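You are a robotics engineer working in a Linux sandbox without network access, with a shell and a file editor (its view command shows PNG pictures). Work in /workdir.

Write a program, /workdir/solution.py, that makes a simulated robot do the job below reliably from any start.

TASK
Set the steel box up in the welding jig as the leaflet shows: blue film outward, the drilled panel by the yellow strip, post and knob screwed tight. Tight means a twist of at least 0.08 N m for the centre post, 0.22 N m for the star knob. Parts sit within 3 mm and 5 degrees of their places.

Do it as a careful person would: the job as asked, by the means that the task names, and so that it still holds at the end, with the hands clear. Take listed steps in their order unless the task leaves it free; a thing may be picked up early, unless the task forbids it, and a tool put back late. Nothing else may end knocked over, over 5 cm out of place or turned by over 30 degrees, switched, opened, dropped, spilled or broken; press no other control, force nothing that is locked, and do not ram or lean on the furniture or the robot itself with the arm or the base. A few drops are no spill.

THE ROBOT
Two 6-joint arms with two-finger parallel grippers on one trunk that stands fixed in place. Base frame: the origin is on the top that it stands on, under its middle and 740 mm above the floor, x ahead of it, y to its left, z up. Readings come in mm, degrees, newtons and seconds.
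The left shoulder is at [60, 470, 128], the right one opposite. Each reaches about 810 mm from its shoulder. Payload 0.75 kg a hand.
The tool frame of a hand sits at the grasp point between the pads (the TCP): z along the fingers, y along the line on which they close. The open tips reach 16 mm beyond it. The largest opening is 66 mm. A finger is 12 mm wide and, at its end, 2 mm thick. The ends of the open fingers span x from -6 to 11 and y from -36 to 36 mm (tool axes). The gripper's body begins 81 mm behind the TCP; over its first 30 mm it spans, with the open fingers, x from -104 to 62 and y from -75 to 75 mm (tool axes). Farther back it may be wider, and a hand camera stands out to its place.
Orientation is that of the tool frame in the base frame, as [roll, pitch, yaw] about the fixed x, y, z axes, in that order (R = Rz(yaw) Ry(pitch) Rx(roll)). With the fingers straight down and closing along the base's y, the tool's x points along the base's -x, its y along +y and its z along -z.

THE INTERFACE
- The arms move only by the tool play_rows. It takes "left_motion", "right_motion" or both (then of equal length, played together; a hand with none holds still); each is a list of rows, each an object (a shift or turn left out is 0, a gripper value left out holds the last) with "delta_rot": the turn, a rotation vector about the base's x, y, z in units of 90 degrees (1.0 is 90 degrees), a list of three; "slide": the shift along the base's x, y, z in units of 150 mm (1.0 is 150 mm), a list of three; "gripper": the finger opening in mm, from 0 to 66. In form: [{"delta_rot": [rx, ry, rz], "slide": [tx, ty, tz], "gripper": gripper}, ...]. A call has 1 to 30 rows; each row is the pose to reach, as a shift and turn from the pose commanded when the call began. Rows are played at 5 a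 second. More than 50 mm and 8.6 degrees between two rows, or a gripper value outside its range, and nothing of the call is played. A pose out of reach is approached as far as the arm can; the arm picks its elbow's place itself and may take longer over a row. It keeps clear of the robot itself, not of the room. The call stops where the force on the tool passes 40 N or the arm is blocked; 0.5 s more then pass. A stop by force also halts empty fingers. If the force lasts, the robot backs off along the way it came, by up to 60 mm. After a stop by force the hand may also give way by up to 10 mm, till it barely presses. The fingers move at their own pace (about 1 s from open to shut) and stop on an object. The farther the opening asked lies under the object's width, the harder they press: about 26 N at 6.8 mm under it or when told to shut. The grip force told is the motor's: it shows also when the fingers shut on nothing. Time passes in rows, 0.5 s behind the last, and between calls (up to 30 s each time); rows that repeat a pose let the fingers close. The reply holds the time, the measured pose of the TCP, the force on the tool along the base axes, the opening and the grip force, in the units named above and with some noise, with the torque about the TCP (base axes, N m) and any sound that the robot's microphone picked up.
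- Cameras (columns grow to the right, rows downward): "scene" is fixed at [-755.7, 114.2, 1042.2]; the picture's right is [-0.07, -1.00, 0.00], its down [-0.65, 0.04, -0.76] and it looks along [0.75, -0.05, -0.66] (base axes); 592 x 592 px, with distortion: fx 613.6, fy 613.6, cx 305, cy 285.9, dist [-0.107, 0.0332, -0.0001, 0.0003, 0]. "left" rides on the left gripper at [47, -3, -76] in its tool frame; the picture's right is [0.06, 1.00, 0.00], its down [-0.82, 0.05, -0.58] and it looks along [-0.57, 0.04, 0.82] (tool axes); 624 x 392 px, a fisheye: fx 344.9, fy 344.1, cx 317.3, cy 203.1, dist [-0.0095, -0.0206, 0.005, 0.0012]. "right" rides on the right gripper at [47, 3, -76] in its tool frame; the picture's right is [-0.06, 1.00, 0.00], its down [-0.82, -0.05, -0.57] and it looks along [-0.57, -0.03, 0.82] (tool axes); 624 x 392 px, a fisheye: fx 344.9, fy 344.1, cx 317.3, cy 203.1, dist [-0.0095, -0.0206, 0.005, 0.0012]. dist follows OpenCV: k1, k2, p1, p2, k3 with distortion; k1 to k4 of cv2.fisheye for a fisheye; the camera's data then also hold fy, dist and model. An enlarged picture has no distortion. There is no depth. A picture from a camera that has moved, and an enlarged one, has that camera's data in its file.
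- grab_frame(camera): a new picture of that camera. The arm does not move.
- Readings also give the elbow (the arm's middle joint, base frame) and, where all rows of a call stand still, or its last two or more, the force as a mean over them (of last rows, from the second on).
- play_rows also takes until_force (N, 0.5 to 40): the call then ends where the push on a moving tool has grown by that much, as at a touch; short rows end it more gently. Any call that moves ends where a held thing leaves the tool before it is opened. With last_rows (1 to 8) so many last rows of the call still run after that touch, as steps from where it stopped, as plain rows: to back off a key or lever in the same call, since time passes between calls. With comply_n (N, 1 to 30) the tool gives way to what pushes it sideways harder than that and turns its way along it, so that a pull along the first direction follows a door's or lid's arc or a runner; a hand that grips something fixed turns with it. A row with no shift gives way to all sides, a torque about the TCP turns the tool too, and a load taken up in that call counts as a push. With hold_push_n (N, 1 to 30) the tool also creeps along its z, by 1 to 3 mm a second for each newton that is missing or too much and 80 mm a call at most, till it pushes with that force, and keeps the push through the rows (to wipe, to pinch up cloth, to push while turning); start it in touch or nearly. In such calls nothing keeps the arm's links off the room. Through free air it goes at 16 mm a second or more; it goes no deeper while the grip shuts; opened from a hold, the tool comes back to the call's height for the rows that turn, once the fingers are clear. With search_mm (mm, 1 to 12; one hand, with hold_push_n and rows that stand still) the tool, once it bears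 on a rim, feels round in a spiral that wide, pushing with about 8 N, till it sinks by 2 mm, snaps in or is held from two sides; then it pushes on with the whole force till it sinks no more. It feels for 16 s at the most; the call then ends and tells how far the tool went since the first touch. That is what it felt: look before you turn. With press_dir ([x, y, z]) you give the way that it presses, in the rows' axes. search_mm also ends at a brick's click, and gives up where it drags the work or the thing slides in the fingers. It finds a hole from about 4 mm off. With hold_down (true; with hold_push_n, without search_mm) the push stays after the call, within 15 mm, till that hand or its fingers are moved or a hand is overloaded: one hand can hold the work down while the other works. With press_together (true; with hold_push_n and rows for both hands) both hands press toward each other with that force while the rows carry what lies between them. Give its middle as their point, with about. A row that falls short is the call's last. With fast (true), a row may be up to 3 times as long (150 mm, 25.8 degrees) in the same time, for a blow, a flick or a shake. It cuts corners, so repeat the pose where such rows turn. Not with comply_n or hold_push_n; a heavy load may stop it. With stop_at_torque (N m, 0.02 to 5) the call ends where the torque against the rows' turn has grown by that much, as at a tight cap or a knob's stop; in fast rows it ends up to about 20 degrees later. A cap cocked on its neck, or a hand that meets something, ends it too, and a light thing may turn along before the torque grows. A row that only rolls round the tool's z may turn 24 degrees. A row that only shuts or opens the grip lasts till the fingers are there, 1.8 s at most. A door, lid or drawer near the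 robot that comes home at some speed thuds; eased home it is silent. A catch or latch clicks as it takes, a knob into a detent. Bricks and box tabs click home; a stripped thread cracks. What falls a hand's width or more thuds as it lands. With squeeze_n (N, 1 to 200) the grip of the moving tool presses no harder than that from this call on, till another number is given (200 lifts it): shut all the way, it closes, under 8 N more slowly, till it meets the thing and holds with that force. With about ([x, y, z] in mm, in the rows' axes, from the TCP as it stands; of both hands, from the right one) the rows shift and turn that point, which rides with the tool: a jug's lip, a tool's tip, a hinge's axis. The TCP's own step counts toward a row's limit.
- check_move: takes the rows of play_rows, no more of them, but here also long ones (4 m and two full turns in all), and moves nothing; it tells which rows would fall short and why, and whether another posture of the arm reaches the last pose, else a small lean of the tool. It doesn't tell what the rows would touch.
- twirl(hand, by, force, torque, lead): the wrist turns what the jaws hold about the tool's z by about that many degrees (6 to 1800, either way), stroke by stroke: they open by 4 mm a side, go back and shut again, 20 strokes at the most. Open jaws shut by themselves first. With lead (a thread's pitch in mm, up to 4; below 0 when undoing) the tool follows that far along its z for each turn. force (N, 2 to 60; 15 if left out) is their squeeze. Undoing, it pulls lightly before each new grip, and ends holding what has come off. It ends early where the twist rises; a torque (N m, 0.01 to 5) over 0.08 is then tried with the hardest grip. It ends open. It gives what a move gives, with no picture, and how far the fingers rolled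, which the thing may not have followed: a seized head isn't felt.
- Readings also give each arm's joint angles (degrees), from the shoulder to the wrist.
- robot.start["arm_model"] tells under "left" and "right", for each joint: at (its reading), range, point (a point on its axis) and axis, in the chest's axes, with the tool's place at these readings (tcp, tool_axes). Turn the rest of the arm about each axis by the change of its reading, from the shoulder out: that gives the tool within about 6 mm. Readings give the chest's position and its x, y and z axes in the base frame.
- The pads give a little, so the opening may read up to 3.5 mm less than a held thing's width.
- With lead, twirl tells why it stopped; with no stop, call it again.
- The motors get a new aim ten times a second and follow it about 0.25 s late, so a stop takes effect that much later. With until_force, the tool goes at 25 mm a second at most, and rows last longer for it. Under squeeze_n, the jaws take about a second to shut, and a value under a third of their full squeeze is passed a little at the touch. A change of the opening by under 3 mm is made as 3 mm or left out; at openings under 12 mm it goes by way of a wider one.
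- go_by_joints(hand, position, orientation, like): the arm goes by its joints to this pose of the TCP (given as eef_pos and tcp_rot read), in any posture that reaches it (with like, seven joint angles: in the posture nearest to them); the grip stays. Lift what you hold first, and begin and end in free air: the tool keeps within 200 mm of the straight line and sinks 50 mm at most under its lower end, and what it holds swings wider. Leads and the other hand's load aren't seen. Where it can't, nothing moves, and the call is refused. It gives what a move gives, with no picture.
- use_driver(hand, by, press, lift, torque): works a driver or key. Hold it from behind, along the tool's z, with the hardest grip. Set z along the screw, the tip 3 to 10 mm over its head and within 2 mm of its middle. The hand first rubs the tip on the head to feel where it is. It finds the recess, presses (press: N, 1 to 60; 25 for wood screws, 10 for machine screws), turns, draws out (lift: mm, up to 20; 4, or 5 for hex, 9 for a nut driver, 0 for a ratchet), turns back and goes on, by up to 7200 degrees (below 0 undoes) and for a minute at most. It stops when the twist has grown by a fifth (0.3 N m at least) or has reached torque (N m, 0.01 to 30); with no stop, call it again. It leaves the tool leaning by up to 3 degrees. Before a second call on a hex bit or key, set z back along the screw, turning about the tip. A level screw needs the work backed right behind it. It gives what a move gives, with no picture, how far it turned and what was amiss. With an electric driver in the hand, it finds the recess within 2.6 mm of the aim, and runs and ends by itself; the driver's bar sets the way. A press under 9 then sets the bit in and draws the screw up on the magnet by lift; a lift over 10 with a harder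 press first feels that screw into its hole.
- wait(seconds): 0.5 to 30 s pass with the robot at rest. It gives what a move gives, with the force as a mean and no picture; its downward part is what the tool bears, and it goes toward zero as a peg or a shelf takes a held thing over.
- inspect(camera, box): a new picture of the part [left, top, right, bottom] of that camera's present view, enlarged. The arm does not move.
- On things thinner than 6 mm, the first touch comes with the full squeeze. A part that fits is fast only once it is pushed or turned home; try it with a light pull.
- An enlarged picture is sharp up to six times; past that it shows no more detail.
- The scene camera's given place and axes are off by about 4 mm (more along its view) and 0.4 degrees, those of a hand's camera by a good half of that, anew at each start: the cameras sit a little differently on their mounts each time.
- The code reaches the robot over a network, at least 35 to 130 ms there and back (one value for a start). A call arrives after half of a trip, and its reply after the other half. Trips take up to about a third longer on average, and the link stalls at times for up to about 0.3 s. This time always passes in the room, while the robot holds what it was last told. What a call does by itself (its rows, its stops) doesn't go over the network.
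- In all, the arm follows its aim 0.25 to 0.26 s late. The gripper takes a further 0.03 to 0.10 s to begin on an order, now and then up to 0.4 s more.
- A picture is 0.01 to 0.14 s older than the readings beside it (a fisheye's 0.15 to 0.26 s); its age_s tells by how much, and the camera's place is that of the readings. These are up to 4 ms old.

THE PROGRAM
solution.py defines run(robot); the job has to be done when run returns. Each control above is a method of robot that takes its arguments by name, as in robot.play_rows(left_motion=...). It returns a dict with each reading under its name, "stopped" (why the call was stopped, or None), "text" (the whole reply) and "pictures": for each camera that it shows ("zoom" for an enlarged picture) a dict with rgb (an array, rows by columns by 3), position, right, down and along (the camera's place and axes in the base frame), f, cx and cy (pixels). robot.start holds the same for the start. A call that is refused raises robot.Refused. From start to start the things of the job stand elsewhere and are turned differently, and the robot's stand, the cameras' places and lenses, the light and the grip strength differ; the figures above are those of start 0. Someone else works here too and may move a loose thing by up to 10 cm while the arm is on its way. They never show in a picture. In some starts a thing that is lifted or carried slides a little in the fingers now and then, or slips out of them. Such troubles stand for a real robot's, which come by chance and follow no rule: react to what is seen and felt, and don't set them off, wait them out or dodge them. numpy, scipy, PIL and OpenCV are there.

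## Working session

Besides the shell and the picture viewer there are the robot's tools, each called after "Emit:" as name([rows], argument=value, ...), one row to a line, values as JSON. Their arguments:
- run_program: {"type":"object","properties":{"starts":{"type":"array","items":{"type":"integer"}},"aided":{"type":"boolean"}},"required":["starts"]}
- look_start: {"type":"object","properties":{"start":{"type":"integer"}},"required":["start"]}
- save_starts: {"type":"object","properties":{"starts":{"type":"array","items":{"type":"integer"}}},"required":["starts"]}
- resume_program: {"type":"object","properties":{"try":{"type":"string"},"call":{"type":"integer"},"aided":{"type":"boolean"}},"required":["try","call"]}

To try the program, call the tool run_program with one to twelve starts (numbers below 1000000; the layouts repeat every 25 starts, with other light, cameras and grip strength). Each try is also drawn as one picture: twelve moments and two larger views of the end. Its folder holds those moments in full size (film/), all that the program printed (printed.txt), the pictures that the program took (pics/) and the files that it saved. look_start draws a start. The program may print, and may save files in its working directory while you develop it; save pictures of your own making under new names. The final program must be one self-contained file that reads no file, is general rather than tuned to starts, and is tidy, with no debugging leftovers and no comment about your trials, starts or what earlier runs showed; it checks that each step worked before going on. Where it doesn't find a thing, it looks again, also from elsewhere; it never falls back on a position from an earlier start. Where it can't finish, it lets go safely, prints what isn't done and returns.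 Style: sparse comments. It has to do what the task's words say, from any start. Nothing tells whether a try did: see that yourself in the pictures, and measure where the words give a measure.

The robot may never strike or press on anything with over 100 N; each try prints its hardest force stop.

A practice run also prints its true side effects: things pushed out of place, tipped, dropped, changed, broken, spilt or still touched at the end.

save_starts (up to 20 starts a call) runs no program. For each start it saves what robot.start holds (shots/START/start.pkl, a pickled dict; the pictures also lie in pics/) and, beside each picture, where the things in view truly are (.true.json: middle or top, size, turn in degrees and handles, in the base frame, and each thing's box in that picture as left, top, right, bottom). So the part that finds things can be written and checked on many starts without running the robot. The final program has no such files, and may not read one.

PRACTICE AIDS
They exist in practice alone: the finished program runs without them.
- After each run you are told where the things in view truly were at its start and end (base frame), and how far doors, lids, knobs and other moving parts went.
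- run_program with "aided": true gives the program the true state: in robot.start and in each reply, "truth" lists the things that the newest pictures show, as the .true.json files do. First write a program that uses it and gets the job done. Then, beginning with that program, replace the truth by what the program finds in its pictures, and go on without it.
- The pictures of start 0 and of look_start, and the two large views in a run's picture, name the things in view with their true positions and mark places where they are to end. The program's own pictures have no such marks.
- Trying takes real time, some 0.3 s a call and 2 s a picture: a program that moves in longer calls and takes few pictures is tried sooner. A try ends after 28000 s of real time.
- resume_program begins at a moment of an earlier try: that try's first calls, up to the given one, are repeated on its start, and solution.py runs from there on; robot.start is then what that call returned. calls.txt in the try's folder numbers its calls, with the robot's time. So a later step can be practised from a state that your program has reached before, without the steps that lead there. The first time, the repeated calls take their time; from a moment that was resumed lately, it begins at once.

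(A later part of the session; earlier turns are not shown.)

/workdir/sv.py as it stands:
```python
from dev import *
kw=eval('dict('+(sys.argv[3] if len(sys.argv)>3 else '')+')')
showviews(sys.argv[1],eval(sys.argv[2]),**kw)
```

View /tmp/a.png

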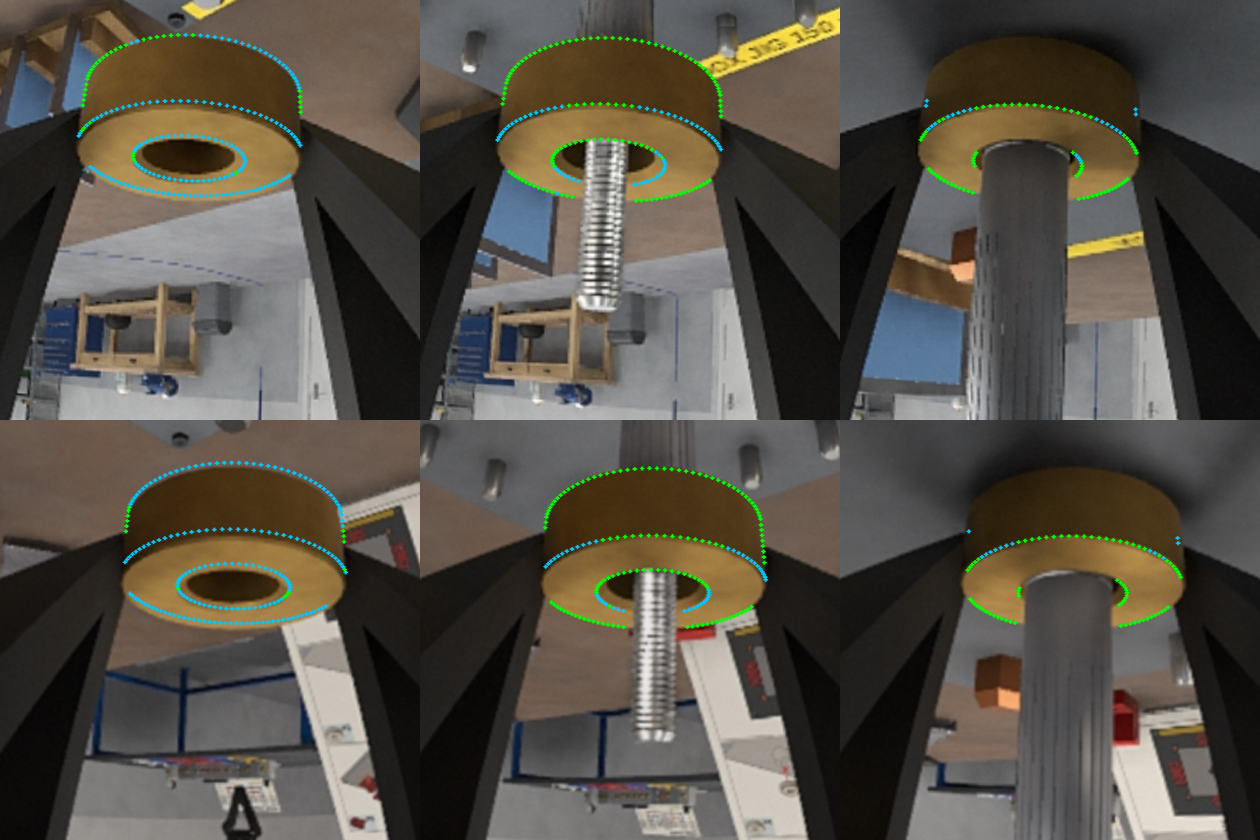

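```bash
cd /workdir && awk '$1>=608 && $1<=692' runs/026_start0/say.txt | cut -c1-140; echo; awk '$1>=384 && $1<=474' runs/026_start2/say.txt | grep -v -E "stroke|anchor" | cut -c1-200
```

```text
608 v74 anchor 0.87 876 [0.1 0.6 0.2 -0.2 -0.0 -0.2]
608 v74 check long panel 0.91 86 [0.2 -0.1 -0.7 0.2 0.3 0.4]
608 v74 MOUNTED long panel
608 v74 plan short panel(368,451,44.7 t0 y118) cost 0.8 width 2 opening 18 lean 0 [-3.1 8.8 111.0 -0.7 58.7 -118.6]
608 v74 go 1
616 v75 rack 0.79 612 [0.2 0.6 -0.4 0.0 0.0 0.0]
616 v75 review short panel(368,452,44.4 t0 y118) 0.99 74 [-0.3 0.0 -0.0 -0.0 -0.0 0.0]
621 v75 at grip [0.0 0.3 0.5 -0.2 -0.7 -0.0]
623 v75 gripped 1.20 [0.6 0.2 0.6 -0.2 -0.9 -0.1]
624 v75 lifted [-0.1 -0.2 0.5 -0.0 -0.2 0.0] 1.20
624 v75 go 2
630 v76 anchor 0.88 1230 [-0.2 0.2 -0.5 -0.1 0.1 -0.0]
630 v77 afar 0.92 2250 [-2.4 3.2 -4.7 0.2 -0.0 0.0]
630 v77 in hand short panel 0.77 161 [-0.3 -0.0 -0.5 -0.2 0.1 -0.1]
640 v78 anchor 0.76 876 [-0.7 0.6 -0.2 -0.1 0.1 0.1]
640 v79 afar 0.93 2128 [-1.3 2.4 -4.2 0.2 -0.1 -0.1]
640 v79 in hand short panel 0.89 127 [0.5 0.0 -0.2 -0.2 -0.1 0.0]
642 v79 at gate 23 0 0 [0.1 -0.1 -0.8 0.2 -0.7 -0.3]
643 v79 stroke 17.00 2.80 [-2.1 1.8 -2.7 0.9 0.3 -0.2] [2.5 -1.6 0.9]
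644 v79 stroke 17.00 2.70 [-1.5 0.7 -1.1 0.6 -0.0 -0.2] [-0.4 -0.1 0.4]
646 v79 stroke 8.60 1.10 [-0.4 -0.0 -1.0 0.0 -1.1 -0.2] [-1.9 1.2 -1.2]
647 v79 stroke 4.30 1.20 [0.0 -0.1 -1.1 -0.1 -1.5 -0.3] [-1.2 1.1 0.9]
648 v79 stroke -1.00 1.10 [0.3 0.2 -1.2 0.5 -0.7 -0.3] [3.0 -1.2 0.4]
648 v80 anchor 0.78 709 [-0.3 0.4 -0.3 0.1 0.1 -0.1]
648 v81 afar 0.91 2031 [-2.3 3.1 -4.9 0.1 -0.1 0.0]
648 v81 in hand short panel 0.80 73 [-0.7 0.1 0.7 -0.2 0.1 0.1]
648 v81 landed 0.20 [0.5 0.4 -0.3 -0.7 0.5 0.4]
654 v82 anchor 0.81 1025 [-0.9 0.8 0.4 -0.1 0.1 0.1]
654 v82 check short panel 0.97 94 [-0.0 -3.0 -1.2 -2.3 -0.0 0.2]
654 v82 TROUBLE not in place short panel
654 v82 plan short panel(364,306,55.3 t2 y-45) cost 0.8 width 2 opening 18 lean 2 [-27.3 15.5 100.5 -2.8 63.4 20.8]
654 v82 go 1
655 v83 review short panel(364,306,55.3 t2 y-45) 0.96 70 [-0.0 -0.1 -0.0 0.3 -0.0 -0.1]
655 v83 review peg board(559,351,3.9 t0 y74) 0.97 107 [3.4 -1.9 -0.6 -0.3 0.0 0.2]
662 v83 at grip [-1.6 -0.1 0.1 -0.0 -0.0 -0.0]
664 v83 gripped 1.50 [-1.7 -0.4 0.1 -0.0 -0.1 0.1]
666 v83 lifted [0.9 -0.5 0.2 -0.2 -0.1 0.1] 1.20
666 v83 no way
666 v83 TROUBLE there is no way to the place of the short panel
667 v83 recover 1.20 True
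668 v84 in hand short panel 0.87 54 [-0.0 0.0 0.0 -0.0 -0.1 -0.0]
668 v84 no way
668 v84 TROUBLE there is no way to the place of the short panel
669 v84 recover 1.20 True
670 v85 in hand short panel 0.87 54 [0.0 0.0 0.1 -0.0 0.0 -0.0]
670 v85 no way
670 v85 TROUBLE there is no way to the place of the short panel
672 v85 recover 1.20 True
672 v86 in hand short panel 0.85 53 [-0.0 0.0 0.1 -0.0 -0.1 0.0]
672 v86 go 2
679 v87 anchor 0.77 458 [-0.5 -0.3 -0.1 0.0 -0.1 -0.0]
679 v87 in hand short panel 0.87 53 [0.0 0.2 -0.0 -0.0 0.0 0.3]
685 v88 anchor 0.77 405 [-0.2 -0.1 0.5 0.0 0.1 -0.1]
685 v88 in hand short panel 0.84 51 [-0.0 0.1 -0.1 -0.0 0.1 -0.1]
686 v88 at gate 18 0 0 [0.3 -0.3 -0.3 0.1 -0.3 -0.2]
688 v88 stroke 12.00 -0.20 [0.3 -0.1 0.4 0.2 -1.1 -0.3] [-3.4 -1.1 -1.0]
689 v88 stroke 5.30 0.70 [-1.2 1.1 -1.2 0.4 -0.3 -0.4] [2.3 -0.2 0.2]
690 v88 stroke -1.00 5.70 [-1.2 1.1 -5.2 0.5 -0.5 -0.4] [-4.3 0.2 7.8]
690 v89 anchor 0.74 417 [0.2 -0.1 -0.0 -0.0 0.1 -0.0]
690 v89 in hand short panel 0.67 43 [0.0 -0.3 0.0 0.0 -0.0 0.2]
690 v89 landed 4.20 [-1.4 -0.5 4.2 0.6 0.2 0.2]
690 v89 TROUBLE the short panel does not go home
691 v89 recover 1.50 True

384 v38 check slotted block 1.00 172 [-0.3 0.1 -1.0 0.1 0.2 0.4]
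384 v38 MOUNTED slotted block
384 v38 plan slotted block(267,8,13.2 t0 y36) cost 3.2 width 18 opening 34 lean 30 [-54.3 49.4 64.1 -34.4 71.7 104.6]
384 v38 go 1
390 v39 review slotted block(267,8,13.2 t0 y36) 0.94 248 [-0.4 0.3 -0.8 0.2 0.0 0.1]
390 v39 review cover(164,-161,14.7 t0 y132) 0.73 224 [0.3 -4.0 2.2 0.0 0.1 0.1]
397 v39 at grip [-0.0 0.0 -0.1 0.6 -0.1 -0.2]
398 v39 gripped 17.10 [0.4 -1.1 0.9 0.2 -0.1 -0.3]
400 v39 lifted [0.7 0.9 -0.1 0.1 -0.4 -0.1] 17.10
400 v39 go 2
403 v39 REPLY stopped in row 7 (left hand): the held thing left the tool; the commanded pose is now the measured one stopped in row 7 (left hand): the held thing left the tool; the commanded pose is n
403 v39 TROUBLE the arm was stopped on its way
405 v39 recover 28.10 False
409 v39 go 1
413 v40 go 1
416 v41 go 1
422 v42 found slotted block(150,334,14.1 t0 y119)
422 v42 plan slotted block(150,334,14.1 t0 y119) cost 3.0 width 56 opening 66 lean 0 [-53.2 -10.7 143.0 -2.2 49.5 100.2]
422 v42 go 1
422 v42 CHECK left hand would fall short: row 20, 21, 22, 23, 24, 25, 26, 27, 28 (row 20: the arm would meet the robot's body; short by 3.0 mm and 0.0 degrees; no clear posture reaches the last pose f
422 v42 plan slotted block(150,334,14.1 t0 y119) cost 3.1 width 18 opening 34 lean 30 [-55.9 13.5 124.4 0.8 73.8 5.8]
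422 v42 go 1
430 v43 review slotted block(150,334,14.1 t0 y119) 0.93 175 [-0.2 -0.0 -0.1 0.0 -0.0 -0.3]
430 v43 review slotted block(149,333,12.5 t0 y119) 0.00 0 [-0.0 0.0 0.0 -0.0 0.0 0.0]
436 v43 at grip [-0.1 0.1 -0.6 0.6 0.8 0.6]
437 v43 gripped 17.10 [0.5 -0.7 -0.3 0.6 0.7 0.6]
439 v43 lifted [0.8 -1.9 0.1 -0.3 -0.1 -0.2] 17.10
439 v43 go 2
442 v44 in hand slotted block 0.96 170 [-0.1 0.1 -0.1 0.3 0.1 -0.3]
447 v45 in hand slotted block 0.96 171 [0.1 0.0 0.1 0.1 0.1 -0.0]
448 v45 at gate 16 0 0 [-0.1 -0.2 -0.4 -0.3 -0.3 0.3]
452 v46 in hand slotted block 0.96 158 [-0.1 -0.2 -0.1 0.0 -0.2 0.1]
452 v46 landed -0.10 [0.1 0.4 -0.6 -0.3 -1.1 0.5]
456 v47 check slotted block 0.93 169 [-0.3 0.4 -1.1 0.3 0.2 0.3]
456 v47 MOUNTED slotted block
456 v47 plan slotted block(149,333,12.5 t0 y119) cost 3.4 width 18 opening 34 lean 30 [-56.2 13.6 124.6 0.7 73.3 5.9]
456 v47 go 2
460 v48 review slotted block(149,333,12.5 t0 y119) 0.09 11 [-21.9 0.0 22.0 58.5 83.8 83.4]
460 v48 go 1
464 v49 go 1
466 v50 go 1
470 v51 found slotted block(333,98,18.2 t81 y-156)
470 v51 TROUBLE the slotted block cannot be taken where it lies
470 v51 recover 66.10 False
474 v51 TROUBLE the slotted block cannot be taken where it lies
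474 v51 recover 66.10 False
```

```bash
cd /workdir && python3 sv.py 026_start0 "[79,80,81,82]" "size=560"
```

```text
(no output)
```

View /tmp/a.png

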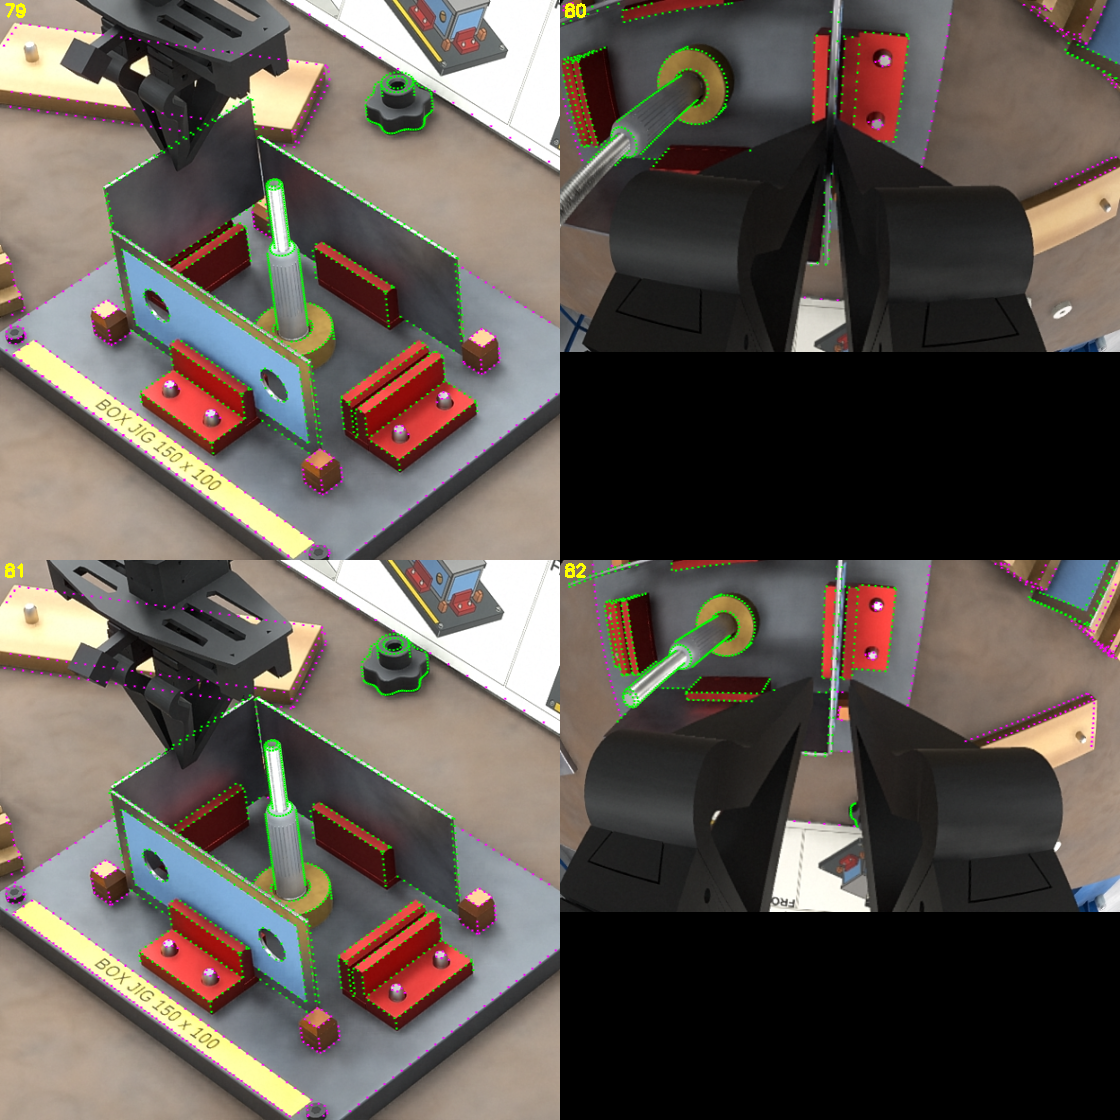

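```bash
cd /workdir && ls && wc -l src/*.py
```

```text
backups
build.py
calfit.py
dev.py
e1.py
ed.py
exp1.py
exp2.py
exp3.py
exp4.py
exp5.py
exp_lib.py
explore_lib.py
hv.py
jigfit.py
jigobs2.pkl
mont.py
mv.py
pics
runs
shots
solution.py
src
start0
sv.py
t1.py
t10.py
t11.py
t12.py
t13.py
t14.py
t15.py
t16.py
t17.py
t18.py
t19.py
t2.py
t20.py
t21.py
t22.py
t23.py
t24.py
t25.py
t26.py
t27.py
t28.py
t29.py
t3.py
t30.py
t31.py
t32.py
t33.py
t4.py
t5.py
t6.py
t7.py
t8.py
t9.py
tab.py
   193 src/a_geom.py
    45 src/b_kin.py
   124 src/c_shape.py
   137 src/d_parts.py
    85 src/d_things.py
   169 src/e_fit.py
    85 src/f_calib.py
   217 src/g_arm.py
   230 src/h_find.py
   189 src/i_world.py
   117 src/j_plan.py
   243 src/k_eyes.py
   175 src/l_hands.py
   152 src/m_job.py
    57 src/z_dev.py
  2218 total
```

```bash
cd /workdir && cat src/a_geom.py src/b_kin.py src/c_shape.py
```

```text
import contextlib
import functools
import itertools
import math

import cv2
import numpy as np
from scipy.optimize import linear_sum_assignment
from scipy.spatial.transform import Rotation

X, Y, Z = np.eye(3)


def vec(*a):
    return np.array(a, float)


def unit(v):
    return v / (np.linalg.norm(v, axis=-1, keepdims=True) + 1e-12)


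def norm(v):
    return float(np.linalg.norm(v))


def rot(v):
    return cv2.Rodrigues(np.radians(np.asarray(v, float)))[0]


def rotvec(R):
    return Rotation.from_matrix(R).as_rotvec(degrees=True)


def rz(a):
    return rot(Z * a)


def wrap(a, period=360.0):
    return (a + period / 2) % period - period / 2


def heading(v):
    return math.degrees(math.atan2(v[1], v[0]))


def angle(a, b):
    return math.degrees(math.acos(np.clip(unit(a) @ unit(b), -1, 1)))


def between(a, b):
    return rot(unit(np.cross(a, b)) * angle(a, b))


def pose(p=(0, 0, 0), R=None):
    T = np.eye(4)
    T[:3, 3] = p
    if R is not None:
        T[:3, :3] = R
    return T


def inv(T):
    return np.linalg.inv(T)


def apply(T, P):
    return np.asarray(P, float) @ T[:3, :3].T + T[:3, 3]


def shifted(T, d):
    return pose(T[:3, 3] + d, T[:3, :3])


def turned(T, R, about=None):
    c = T[:3, 3] if about is None else about
    return pose(c + R @ (T[:3, 3] - c), R @ T[:3, :3])


def gap(A, B):
    return norm(A[:3, 3] - B[:3, 3]), norm(rotvec(A[:3, :3] @ B[:3, :3].T))


def blend(A, B, s):
    return pose(A[:3, 3] + s * (B[:3, 3] - A[:3, 3]), rot(s * rotvec(B[:3, :3] @ A[:3, :3].T)) @ A[:3, :3])


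class View:
    """A picture with its lens; T is the camera's pose in the base frame."""

    def __init__(self, pic, table=None):
        self.rgb = np.ascontiguousarray(pic["rgb"])
        self.h, self.w = self.rgb.shape[:2]
        axes = np.array([pic["right"], pic["down"], pic["along"]], float).T
        self.T = pose(pic["position"], Rotation.from_matrix(axes).as_matrix())
        self.f = vec(pic["f"], pic.get("fy", pic["f"]))
        self.c = vec(pic["cx"], pic["cy"])
        self.dist = np.array(pic.get("dist", [0] * 5), float)
        self.fisheye = pic.get("model") == "fisheye"
        self.free = np.ones((self.h, self.w), bool)
        lab = cv2.cvtColor(self.rgb.astype(np.float32) / 255, cv2.COLOR_RGB2Lab)
        self.lab = cv2.GaussianBlur(lab, (0, 0), 0.6)
        self.grain = 0.35 + 1.5 * float(np.median(np.linalg.norm(self.lab[:, 2:] - self.lab[:, :-2], axis=2))) / 2
        self.tensors, self.screens, self.hand = {}, [], None
        self.table = table

    def tint(self):
        """Log brightness, redness and blueness of each pixel, against the table's."""
        L = np.log(cv2.GaussianBlur(self.rgb.astype(np.float32), (0, 0), 0.7) + 8)
        F = np.stack([L[..., 1], L[..., 0] - L[..., 1], L[..., 2] - L[..., 1]])
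        if self.table is None:
            brown = self.free & (F[1] > 0.05) & (F[1] < 0.35) & (F[2] < -0.03) & (F[2] > -0.3)
            self.table = np.median(F[:, brown if brown.sum() > 500 else self.free], 1)
        return F - self.table[:, None, None]

    def tensor(self, blur):
        """Edge direction as a doubled angle, fading to zero where there is no edge."""
        if blur not in self.tensors:
            gx, gy = (cv2.Sobel(self.lab, cv2.CV_32F, *d) / 8 for d in ((1, 0), (0, 1)))
            t = np.stack([(gx * gx - gy * gy).sum(2), 2 * (gx * gy).sum(2)], 2)
            t /= (gx * gx + gy * gy).sum(2)[..., None] + (3 * self.grain) ** 2
            t[~self.free] = 0
            t[[0, -1]] = t[:, [0, -1]] = 0
            self.tensors[blur] = cv2.GaussianBlur(t, (0, 0), blur)
        return self.tensors[blur]

    def mask_fingers(self, tool, opening, margin=3):
        mask = np.zeros((self.h, self.w), np.uint8)
        corners = np.array([(6.5, 0, 16), (-3.3, 0, 16), (-17, 5.5, -52), (-21, 7, -75), (0, 70, -75),
                            (26, 70, -46), (26, 14, -46), (13, 27, -33), (6.5, 1.5, 16), (6.5, 0, 16)])
        P = np.vstack([np.linspace(a, b, 12) for a, b in zip(corners, corners[1:])])
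        for side in (1, -1):
            Q = (P + Y * opening / 2) * (1, side, 1)
            for part in (Q, Q[24:72], np.vstack([Q[:36], Q[84:]])):
                cv2.fillPoly(mask, [np.clip(self.project(apply(tool, part)), -9000, 9000).astype(np.int32)], 1)
        size = 2 * round(margin * self.f[0] / 345) + 1
        self.hand = inv(tool), opening
        self.free = cv2.dilate(mask, cv2.getStructuringElement(cv2.MORPH_ELLIPSE, (size, size))) == 0
        self.tensors = {}

    def past_fingers(self, P, uv):
        """Which of the points, at these pixels, the fingers do not hide."""
        free = self.free[uv[:, 1].astype(int), uv[:, 0].astype(int)]
        if self.hand is None:
            return free
        (x, y, z), opening = apply(self.hand[0], P).T, self.hand[1]
        return free | (z < 12) & ((np.abs(y) < opening / 2 - 1) & (opening > 14) | (x > 16 - 0.4 * z))

    def pixels(self, P):
        """Points in the camera's frame to pixels."""
        P = np.asarray(P, float)
        k = self.dist
        if self.fisheye:
            r = np.hypot(P[..., 0], P[..., 1]) + 1e-9
            t = np.minimum(np.arctan2(r, P[..., 2]), 1.5)
            t2 = t * t
            d = t * (1 + t2 * (k[0] + t2 * (k[1] + t2 * (k[2] + t2 * k[3]))))
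            return P[..., :2] * (d / r)[..., None] * self.f + self.c
        u = P[..., :2] / np.maximum(P[..., 2:], 1e-3)
        r2 = np.minimum((u * u).sum(-1), 1.5)
        x, y = u[..., 0], u[..., 1]
        g = 1 + r2 * (k[0] + r2 * (k[1] + r2 * k[4]))
        u = np.stack([x * g + 2 * k[2] * x * y + k[3] * (r2 + 2 * x * x),
                      y * g + k[2] * (r2 + 2 * y * y) + 2 * k[3] * x * y], -1)
        return u * self.f + self.c

    def rays(self, uv):
        """Pixels to unit rays in the camera's frame."""
        uv = np.asarray(uv, float)
        u = (uv - self.c) / self.f
        if self.fisheye:
            k = self.dist
            d = np.linalg.norm(u, axis=-1) + 1e-9
            t = d.copy()
            for _ in range(8):
                t2 = t * t
                t = d / (1 + t2 * (k[0] + t2 * (k[1] + t2 * (k[2] + t2 * k[3]))))
            return np.concatenate([u * (np.sin(t) / d)[..., None], np.cos(t)[..., None]], -1)
        one = np.ones_like(u[..., :1])
        for _ in range(8 if self.dist.any() else 0):
            u = u + (uv - self.pixels(np.concatenate([u, one], -1))) / self.f
        return unit(np.concatenate([u, one], -1))

    def project(self, P):
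        return self.pixels(apply(inv(self.T), P))

    def on_plane(self, uv, z):
        d = self.rays(uv) @ self.T[:3, :3].T
        return self.T[:3, 3] + d * ((z - self.T[2, 3]) / np.minimum(d[..., 2:], -1e-3))

    def inside(self, uv, margin=0):
        return ((uv[..., 0] > margin) & (uv[..., 0] < self.w - 1 - margin)
                & (uv[..., 1] > margin) & (uv[..., 1] < self.h - 1 - margin))


UPPER, FORE, HAND = 305.85, 300.0, 199.7
CRANK = 11.23
# The first two joints are held to where the arm clears its own base.
LOW = vec(-76, -45, 17, -175, 8, -175)
HIGH = vec(62, 70 + CRANK, 178 - CRANK, 175, 126, 175)
AXES = (Z, Y, Y, Z, Y, Z)
LINKS = (0, UPPER, FORE, 0, 0, HAND)


def chain(q, shoulder):
    """Joint points, joint axes and the tool's pose."""
    R, p, points, axes = np.eye(3), shoulder, [], []
    for a, axis, length in zip(q, AXES, LINKS):
        points.append(p)
        axes.append(R @ axis)
        R = R @ rot(axis * a)
        p = p + R[:, 2] * length
    return np.array(points), np.array(axes), pose(p, R)


def forward(q, shoulder):
    return chain(q, shoulder)[2]


def backward(T, shoulder, clamp=False):
    """Elbow-up joint angles for a tool pose, or None where it is too far."""
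    w = T[:3, 3] - HAND * T[:3, 2] - shoulder
    d = float(np.clip(norm(w), 60, UPPER + FORE - 0.5))
    if d != norm(w) and not clamp:
        return None
    bend = math.degrees(math.acos((d * d - UPPER ** 2 - FORE ** 2) / (2 * UPPER * FORE)))
    lift = angle(w, Z) - math.degrees(math.acos((d * d + UPPER ** 2 - FORE ** 2) / (2 * UPPER * d)))
    M = (rz(heading(w)) @ rot(Y * (lift + bend))).T @ T[:3, :3]
    return vec(heading(w), lift, bend, heading(M[:, 2]), angle(M[:, 2], Z), heading((-M[2, 0], M[2, 1])))


def slack(q):
    return -1e3 if q is None else float(np.minimum(q - LOW, HIGH - q).min())


def downward(yaw, lean=0.0, toward=0.0):
    """Tool axes with the camera looking along yaw and the fingers leaning toward a heading."""
    return rot(rz(toward) @ Y * -lean) @ rz(yaw) @ np.diag([-1.0, 1.0, -1.0])


def radial(radii):
    a = np.arange(len(radii)) * 2 * np.pi / len(radii)
    return radii[:, None] * np.stack([np.cos(a), np.sin(a)], 1)


class Shape:
    """Sampled edges and solid pieces of a part, in its own frame."""

    def __init__(self, step=2.5, is_round=False):
        self.step, self.round = step, is_round
        self.edges = np.zeros((0, 13))
        self.walls, self.boxes, self.slabs, self.drums = [], [], [], []

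    def add(self, P, along, n1, n2, hollow):
        cols = [np.broadcast_to(v, P.shape) for v in (P, along, n1, n2)]
        self.edges = np.vstack([self.edges, np.hstack(cols + [np.full((len(P), 1), hollow)])])

    def line(self, a, b, n1, n2=None, hollow=False):
        a, b = vec(*a), vec(*b)
        n = max(1, round(norm(b - a) / self.step))
        self.add(a + np.outer((np.arange(n) + 0.5) / n, b - a), unit(b - a), n1, n1 if n2 is None else n2, hollow)

    def circle(self, c, r, face=Z, side=0, hollow=False):
        n = max(10, round(2 * np.pi * r / self.step))
        u = X if abs(face[0]) < 0.5 else Y
        a = np.arange(n) * 2 * np.pi / n
        out = np.outer(np.cos(a), u) + np.outer(np.sin(a), np.cross(face, u))
        self.add(vec(*c) + r * out, np.cross(face, out), face, out * side if side else face, hollow)

    def loop(self, outline, level, axes=(X, Y, Z)):
        """A figure drawn on a face."""
        P = np.array(outline, float) @ np.array(axes[:2]) + axes[2] * level
        for a, b in zip(P, np.roll(P, -1, 0)):
            self.line(a, b, axes[2])

    def prism(self, outline, lo, hi, axes=(X, Y, Z), ends=(True, True)):
        """An anticlockwise outline drawn out along the third axis."""
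        P = np.array(outline, float) @ np.array(axes[:2])
        w = axes[2]
        sides = unit(np.roll(P, -1, 0) - P)
        normals = np.cross(sides, w)
        for i, p in enumerate(P):
            bend = np.cross(sides[i - 1], sides[i]) @ w
            if abs(bend) > 0.5:
                self.line(p + w * lo, p + w * hi, normals[i - 1], normals[i], bend < 0)
            for level, n, wanted in zip((lo, hi), (-w, w), ends):
                if wanted:
                    self.line(p + w * level, P[(i + 1) % len(P)] + w * level, n, normals[i])

    def box(self, lo, hi, foot=True):
        self.prism([(lo[0], lo[1]), (hi[0], lo[1]), (hi[0], hi[1]), (lo[0], hi[1])], lo[2], hi[2], ends=(foot, True))
        self.boxes.append((vec(*lo), vec(*hi)))

    def rod(self, x, y, r, lo, hi, ends=(True, True)):
        self.walls.append((radial(np.full(48, r)) + (x, y), lo, hi))
        self.drums.append((x, y, r, lo, hi))
        for level, n, wanted in zip((lo, hi), (-Z, Z), ends):
            if wanted:
                self.circle((x, y, level), r, n, 1)

    def solids(self):
        """Each solid piece's pose, half sizes and whether it is round."""
        return ([(pose((lo + hi) / 2), (hi - lo) / 2, False) for lo, hi in self.boxes]
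                + [(T, half, False) for T, half in self.slabs]
                + [(pose((x, y, (lo + hi) / 2)), vec(r, r, (hi - lo) / 2), True) for x, y, r, lo, hi in self.drums])

    def bounds(self):
        """A ball round the solid pieces."""
        centre = np.mean([T[:3, 3] for T, _, _ in self.solids] or [0 * Z], 0)
        return centre, max([norm(T[:3, 3] - centre) + norm(half) for T, half, _ in self.solids], default=0)

    def skin(self, step):
        """Points on the faces of the solid pieces."""
        points = []
        for T, half, is_round in self.solids:
            grid = np.stack(np.meshgrid(*[np.linspace(-1, 1, 1 + math.ceil(2 * h / step)) for h in half]), -1)
            P = grid[np.abs(grid).max(-1) > 0.999]
            if is_round:
                P[:, :2] = unit(P[:, :2]) * np.abs(P[:, :2]).max(1, keepdims=True)
            points.append(apply(T, P * half))
        return np.vstack(points)

    def hides(self, P, eye, grow=-0.25):
        """Which of the points the solid pieces hide from the eye."""
        hidden = np.zeros(len(P), bool)
        centre, radius = self.bounds
        if not (np.linalg.norm(np.cross(unit(P - eye), centre - eye), axis=1) < radius + 2 * grow).any():
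            return hidden
        for T, half, is_round in self.solids:
            Q, D, half = (P - T[:3, 3]) @ T[:3, :3], (eye - P) @ T[:3, :3], half + grow
            D[np.abs(D) < 1e-6] = 1e-6
            a, b = (-half - Q) / D, (half - Q) / D
            if is_round:
                flat = (D[:, :2] ** 2).sum(1)
                mid = -(Q * D)[:, :2].sum(1) / flat
                span = np.sqrt(np.maximum(mid ** 2 - ((Q[:, :2] ** 2).sum(1) - half[0] ** 2) / flat, 0))
                a[:, :2], b[:, :2] = (mid - span)[:, None], (mid + span)[:, None]
            hidden |= np.maximum(np.minimum(a, b).max(1), 0) < np.minimum(np.maximum(a, b).min(1), 1)
        return hidden

    def seen_from(self, eye):
        """Visible edge points and their directions."""
        E = self.edges
        to_eye = unit(eye - E[:, :3])
        a, b = (to_eye * E[:, 6:9]).sum(1), (to_eye * E[:, 9:12]).sum(1)
        keep = np.where(E[:, 12] > 0, np.minimum(a, b) > 0.1, np.maximum(a, b) > 0.03)
        P, D = [E[keep, :3]], [E[keep, 3:6]]
        for ring, lo, hi in self.walls:
            ahead = np.roll(ring, -1, 0)
            along, to_eye = ahead - np.roll(ring, 1, 0), eye[:2] - ring
            facing = along[:, 0] * to_eye[:, 1] - along[:, 1] * to_eye[:, 0]
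            after = np.roll(facing, -1)
            n = max(1, round((hi - lo) / self.step))
            for k in np.flatnonzero(facing * after < 0):
                p = ring[k] + (ahead[k] - ring[k]) * facing[k] / (facing[k] - after[k])
                P.append(vec(*p, lo) + np.outer((np.arange(n) + 0.5) * (hi - lo) / n, Z))
                D.append(np.tile(Z, (n, 1)))
        P, D = np.vstack(P), np.vstack(D)
        keep = ~self.hides(P, eye)
        return P[keep], D[keep]
```

```bash
cd /workdir && cat src/d_parts.py src/d_things.py
```

```text
FEET, PLATE = 4.0, 12.0
TIPS, PAD = 16.0, 2.2
PINS = vec(97.0, 72.0)
RACK_SLOTS = (-69, -23, 23, 69)


def rectangle(x, y, centre=(0, 0)):
    return np.array([(-x, -y), (x, -y), (x, y), (-x, y)]) + centre


def make_jig():
    s = Shape(3.0)
    s.box((-128.85, -103.7, 0), (128.85, 103.7, PLATE), foot=False)
    s.loop(rectangle(110.35, 7.25, (0, -96.15)), PLATE + 0.2)
    s.step = 1.8
    for a, b in ((1, 1), (1, -1), (-1, 1), (-1, -1)):
        s.rod(a * 119, b * 94, 4.85, PLATE, PLATE + 3.7)
        for x, y in ((a * 16, b * PINS[1]), (a * PINS[0], b * 16)):
            s.rod(x, y, 4, PLATE, PLATE + 12.5, (True, False))
            s.circle((x, y, PLATE + 15.85), 2.55)
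        foot = rectangle(6.8, 6.8, (a * 82.5, b * 57.45))
        s.prism(foot, PLATE, PLATE + 12, ends=(True, False))
        s.boxes.append((vec(*foot[0], PLATE), vec(*foot[2], PLATE + 14)))
        s.loop(rectangle(5.1, 5.1, (a * 83.5, b * 58.45)), PLATE + 17.95)
    s.circle((0, 0, PLATE + 11), 3)
    return s


def make_hand(opening):
    s = Shape()
    y = opening / 2
    s.boxes += [(vec(-8, -y - 8, -5), vec(12, y + 8, 16)), (vec(-22, -y - 27, -73), vec(26, y + 27, -5)),
                (vec(-30, -78, -105), vec(30, 78, -73)), (vec(-104, -25, -135), vec(63, 25, -75)),
                (vec(-40, -40, -240), vec(40, 40, -105))]
    return s


def make_fingertips(opening):
    s = Shape()
    for k in (1, -1):
        y = k * opening / 2
        for s.step, a, b in ((0.7, (6.7, y, 16), (-2.4, y, 16)), (0.15, (7.2, y + k * 0.25, 16), (7.2, y + k, 16)),
                             (1.5, (-3.45, y + k * 0.15, 14.2), (-9.5, y + k * 1.8, -5.6))):
            s.line(a, b, -Z)
    return s


def make_block():
    s = Shape(2.0)
    s.prism([(-20.5, 0), (20.5, 0), (20.5, 10), (-2.5, 10), (-2.5, 28), (-8.35, 28), (-10.15, 24.5), (-10.15, 5),
             (-12.85, 5), (-12.85, 24.5), (-14.65, 28), (-20.5, 28)], -28, 28, (Y, Z, X))
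    s.boxes += [(vec(-28, y0, 0), vec(28, y1, z)) for y0, y1, z in (
        (-20.5, 20.5, 5), (-10.1, 20.5, 10), (-20.5, -14.65, 28), (-8.35, -2.5, 28), (-15, -12.9, 24), (-10.1, -8, 24))]
    for x in (-16, 16):
        s.circle((x, 9.55, 10), 4.5)
        s.circle((x, 9.55, 0), 4.5, -Z)
    return s


def make_post():
    s = Shape(2.0, True)
    s.rod(0, 0, 8, 0.5, 70.7, (True, False))
    s.rod(0, 0, 3.92, 72.5, 115.5, (False, False))
    s.step = 0.8
    s.circle((0, 0, 72.5), 6.4)
    s.circle((0, 0, 115.5), 3.92, Z, 1)
    s.circle((0, 0, 116.8), 2.93)
    return s


def make_disc(outer, mouth, height):
    s = Shape(1.2, True)
    s.rod(0, 0, outer, 0.65, height - 0.65)
    for level, face in ((0, -Z), (height, Z)):
        s.circle((0, 0, level), mouth, face)
    return s


def make_knob():
    s = Shape(1.2)
    radii = 18.1 + 1.9 * np.cos(np.radians(np.arange(0, 360, 4)) * 6)
    s.prism(radial(radii - 0.3), 11.5, 23.7)
    s.walls.append((radial(radii), 12.3, 23))
    s.rod(0, 0, 9.55, 0, 11.2, (True, False))
    s.circle((0, 0, 0), 5.8, -Z)
    s.drums += [(0, 0, 15.8, 11.5, 23.7)] + [(x, y, 4.3, 11.5, 23.7) for x, y in radial(np.full(6, 15.3))]
    return s


def make_cover():
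    s = Shape(2.5)
    s.box((-77, -55.5, 6), (77, 55.5, 8.2))
    for side in (-1, 1):
        s.line((-77, side * 55.5, 0), (77, side * 55.5, 0), Y * side)
        s.boxes.append((vec(-77, side * 54.5 - 1, 0), vec(77, side * 54.5 + 1, 6)))
    s.step = 1.0
    s.rod(0, 0, 12, 8.2, 29.7)
    s.circle((0, 0, 30), 6.1)
    return s


def make_panel(half, drilled=False):
    """The blue film faces +y."""
    s = Shape(2.5)
    s.box((-half, -1, 0), (half, 1, 70))
    s.loop(rectangle(27.5, half - 7.7, (35, 0)), 1, (Z, X, Y))
    for x in (-45, 45) * drilled:
        for side in (-1, 1):
            s.circle((x, side, 35), 10, Y * side)
    return s


def make_rack():
    s = Shape(3.0)
    s.box((-90, -40, 0), (90, 40, 10))
    for x in RACK_SLOTS:
        for rib in (x - 6.5, x + 6.5):
            s.box((rib - 4.3, -40, 10), (rib + 4.3, 40, 28), foot=False)
    return s


def make_board():
    s = Shape(3.0)
    s.box((-100, -32, 0), (100, 32, 12))
    return s


def make_leaflet():
    """A sheet that leans back on its stand; the print faces -y."""
    s = Shape(8.0)
    face = pose((0, -22, 132), rot(X * 60))
    s.loop(rectangle(210, 150) + (0, face[:3, 1] @ face[:3, 3]), face[:3, 2] @ face[:3, 3], face[:3, :3].T)
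    s.slabs += [(face @ pose(-2 * Z), vec(210, 151, 2)), (pose((0, 70, 130)), vec(210, 26, 130))]
    s.boxes.append((vec(-210, -92, 0), vec(210, 96, 4)))
    return s


ANY_WAY = range(0, 360, 15)
UPRIGHT, ON_SIDE, ON_END, OVERTURNED = np.eye(3), rot(X * 90), rot(Y * 90), rot(X * 180)


class Thing:
    """Rests are the ways a thing can lie, each with the turn after which it looks the same again."""

    def __init__(self, name, shape, colour=None, rests=((UPRIGHT, 180),), T=None):
        self.name, self.shape, self.colour, self.rests, self.T = name, shape, colour, rests, T
        self.base, self.last = None, None
        self.skin = shape.skin(6.0)
        self.middle = (self.skin.min(0) + self.skin.max(0)) / 2
        self.radius = float(np.linalg.norm(self.skin - self.middle, axis=1).max())

    @property
    def centre(self):
        return apply(self.T, self.middle)

    @property
    def propped(self):
        return min(abs(angle(self.T[:3, 2], Z) - angle(R[:, 2], Z)) for R, _ in self.rests) > 3

    def lying(self, R, place, level=0.0):
        """The pose with these axes in which the thing touches a level, with its middle over a place."""
        return pose((*(place[:2] - (R @ self.middle)[:2]), level - (self.skin @ R[2]).min()), R)


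class Grip:
    """The tool's pose in a part's frame, the width held, and how much less sure than others this hold is."""

    def __init__(self, G, width, cost):
        self.G, self.width, self.cost = G, width, cost


def grips_round(middle, across, width, depth, cost=0.0, flips=(1, -1)):
    """Holds from all directions square to a closing line, with the tips so far past its middle."""
    first = Z if abs(across[2]) < 0.5 else X
    for flip in flips:
        for turn in np.arange(0, 360, 7.5):
            z = rot(across * turn) @ first
            R = np.stack([np.cross(flip * across, z), flip * across, z], 1)
            yield Grip(pose(vec(*middle) - R @ (PAD, 0, TIPS - depth), R), width, cost)


class Part(Thing):
    def __init__(self, name, shape, colour, mass, grips, rests, spins=(0,)):
        super().__init__(name, shape, colour, rests)
        self.mass, self.grips = mass, list(grips)
        self.spins = [pose(R=rz(a)) for a in spins]


def new_post():
    grips = [*grips_round((0, 0, 56), Y, 16, 9, 0, (1,)), *grips_round((0, 0, 50), Y, 16, 3.5, 1, (1,))]
    return Part("centre post", make_post(), "grey", 0.13, grips, [(UPRIGHT, 1), (ON_END, 360)], ANY_WAY)


def new_disc(name, colour, mass, outer, mouth, height):
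    grips = [g for rise in (0, 1, 2) for g in grips_round((0, 0, height / 2 + 1 + rise), Y, 2 * outer, 4, 0.3 * rise, (1,))]
    return Part(name, make_disc(outer, mouth, height), colour, mass, grips, [(UPRIGHT, 1)], ANY_WAY)


def new_block():
    grips = [*grips_round((0, -11.5, 19.5), Y, 18, 6), *grips_round((0, -11.5, 22), Y, 18, 6, 0.5),
             *grips_round((0, -6, 12), X, 56, 7, 1.5), *grips_round((0, -11.5, 17), X, 56, 7, 1.5)]
    rests = [UPRIGHT, ON_SIDE, ON_END, ON_END.T, OVERTURNED, rot(X * -142)]
    return Part("slotted block", make_block(), "red", 0.09, grips, [(R, 360) for R in rests])


def new_panel(name, half, drilled=False):
    grips = [g for x in (0, -20, 20) for g in grips_round((x, 0, 63), Y, 2, 8, abs(x) / 20)]
    return Part(name, make_panel(half, drilled), "blue", half * 0.0022, grips, [(ON_SIDE, 180)])


def new_cover():
    grips = [g for a in ANY_WAY for rise in (0, 3) for g in grips_round((0, 0, 18.5 + rise), rz(a) @ Y, 24, 7, rise / 6, (1,))]
    return Part("cover", make_cover(), "grey", 0.36, grips, [(UPRIGHT, 180)], (0, 180))


def new_knob():
    grips = [*grips_round((0, 0, 17.5), X, 40, 6, flips=(1,)), *grips_round((0, 0, 17.5), Y, 33.5, 6, 1.0, (1,)),
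             *grips_round((0, 0, 15), X, 40, 6, 1.0, (1,))]
    rests = [(UPRIGHT, 60), (OVERTURNED, 60), (rot(X * 55.5), 360), (ON_SIDE, 360)]
    return Part("star knob", make_knob(), "black", 0.04, grips, rests, range(0, 360, 60))
```

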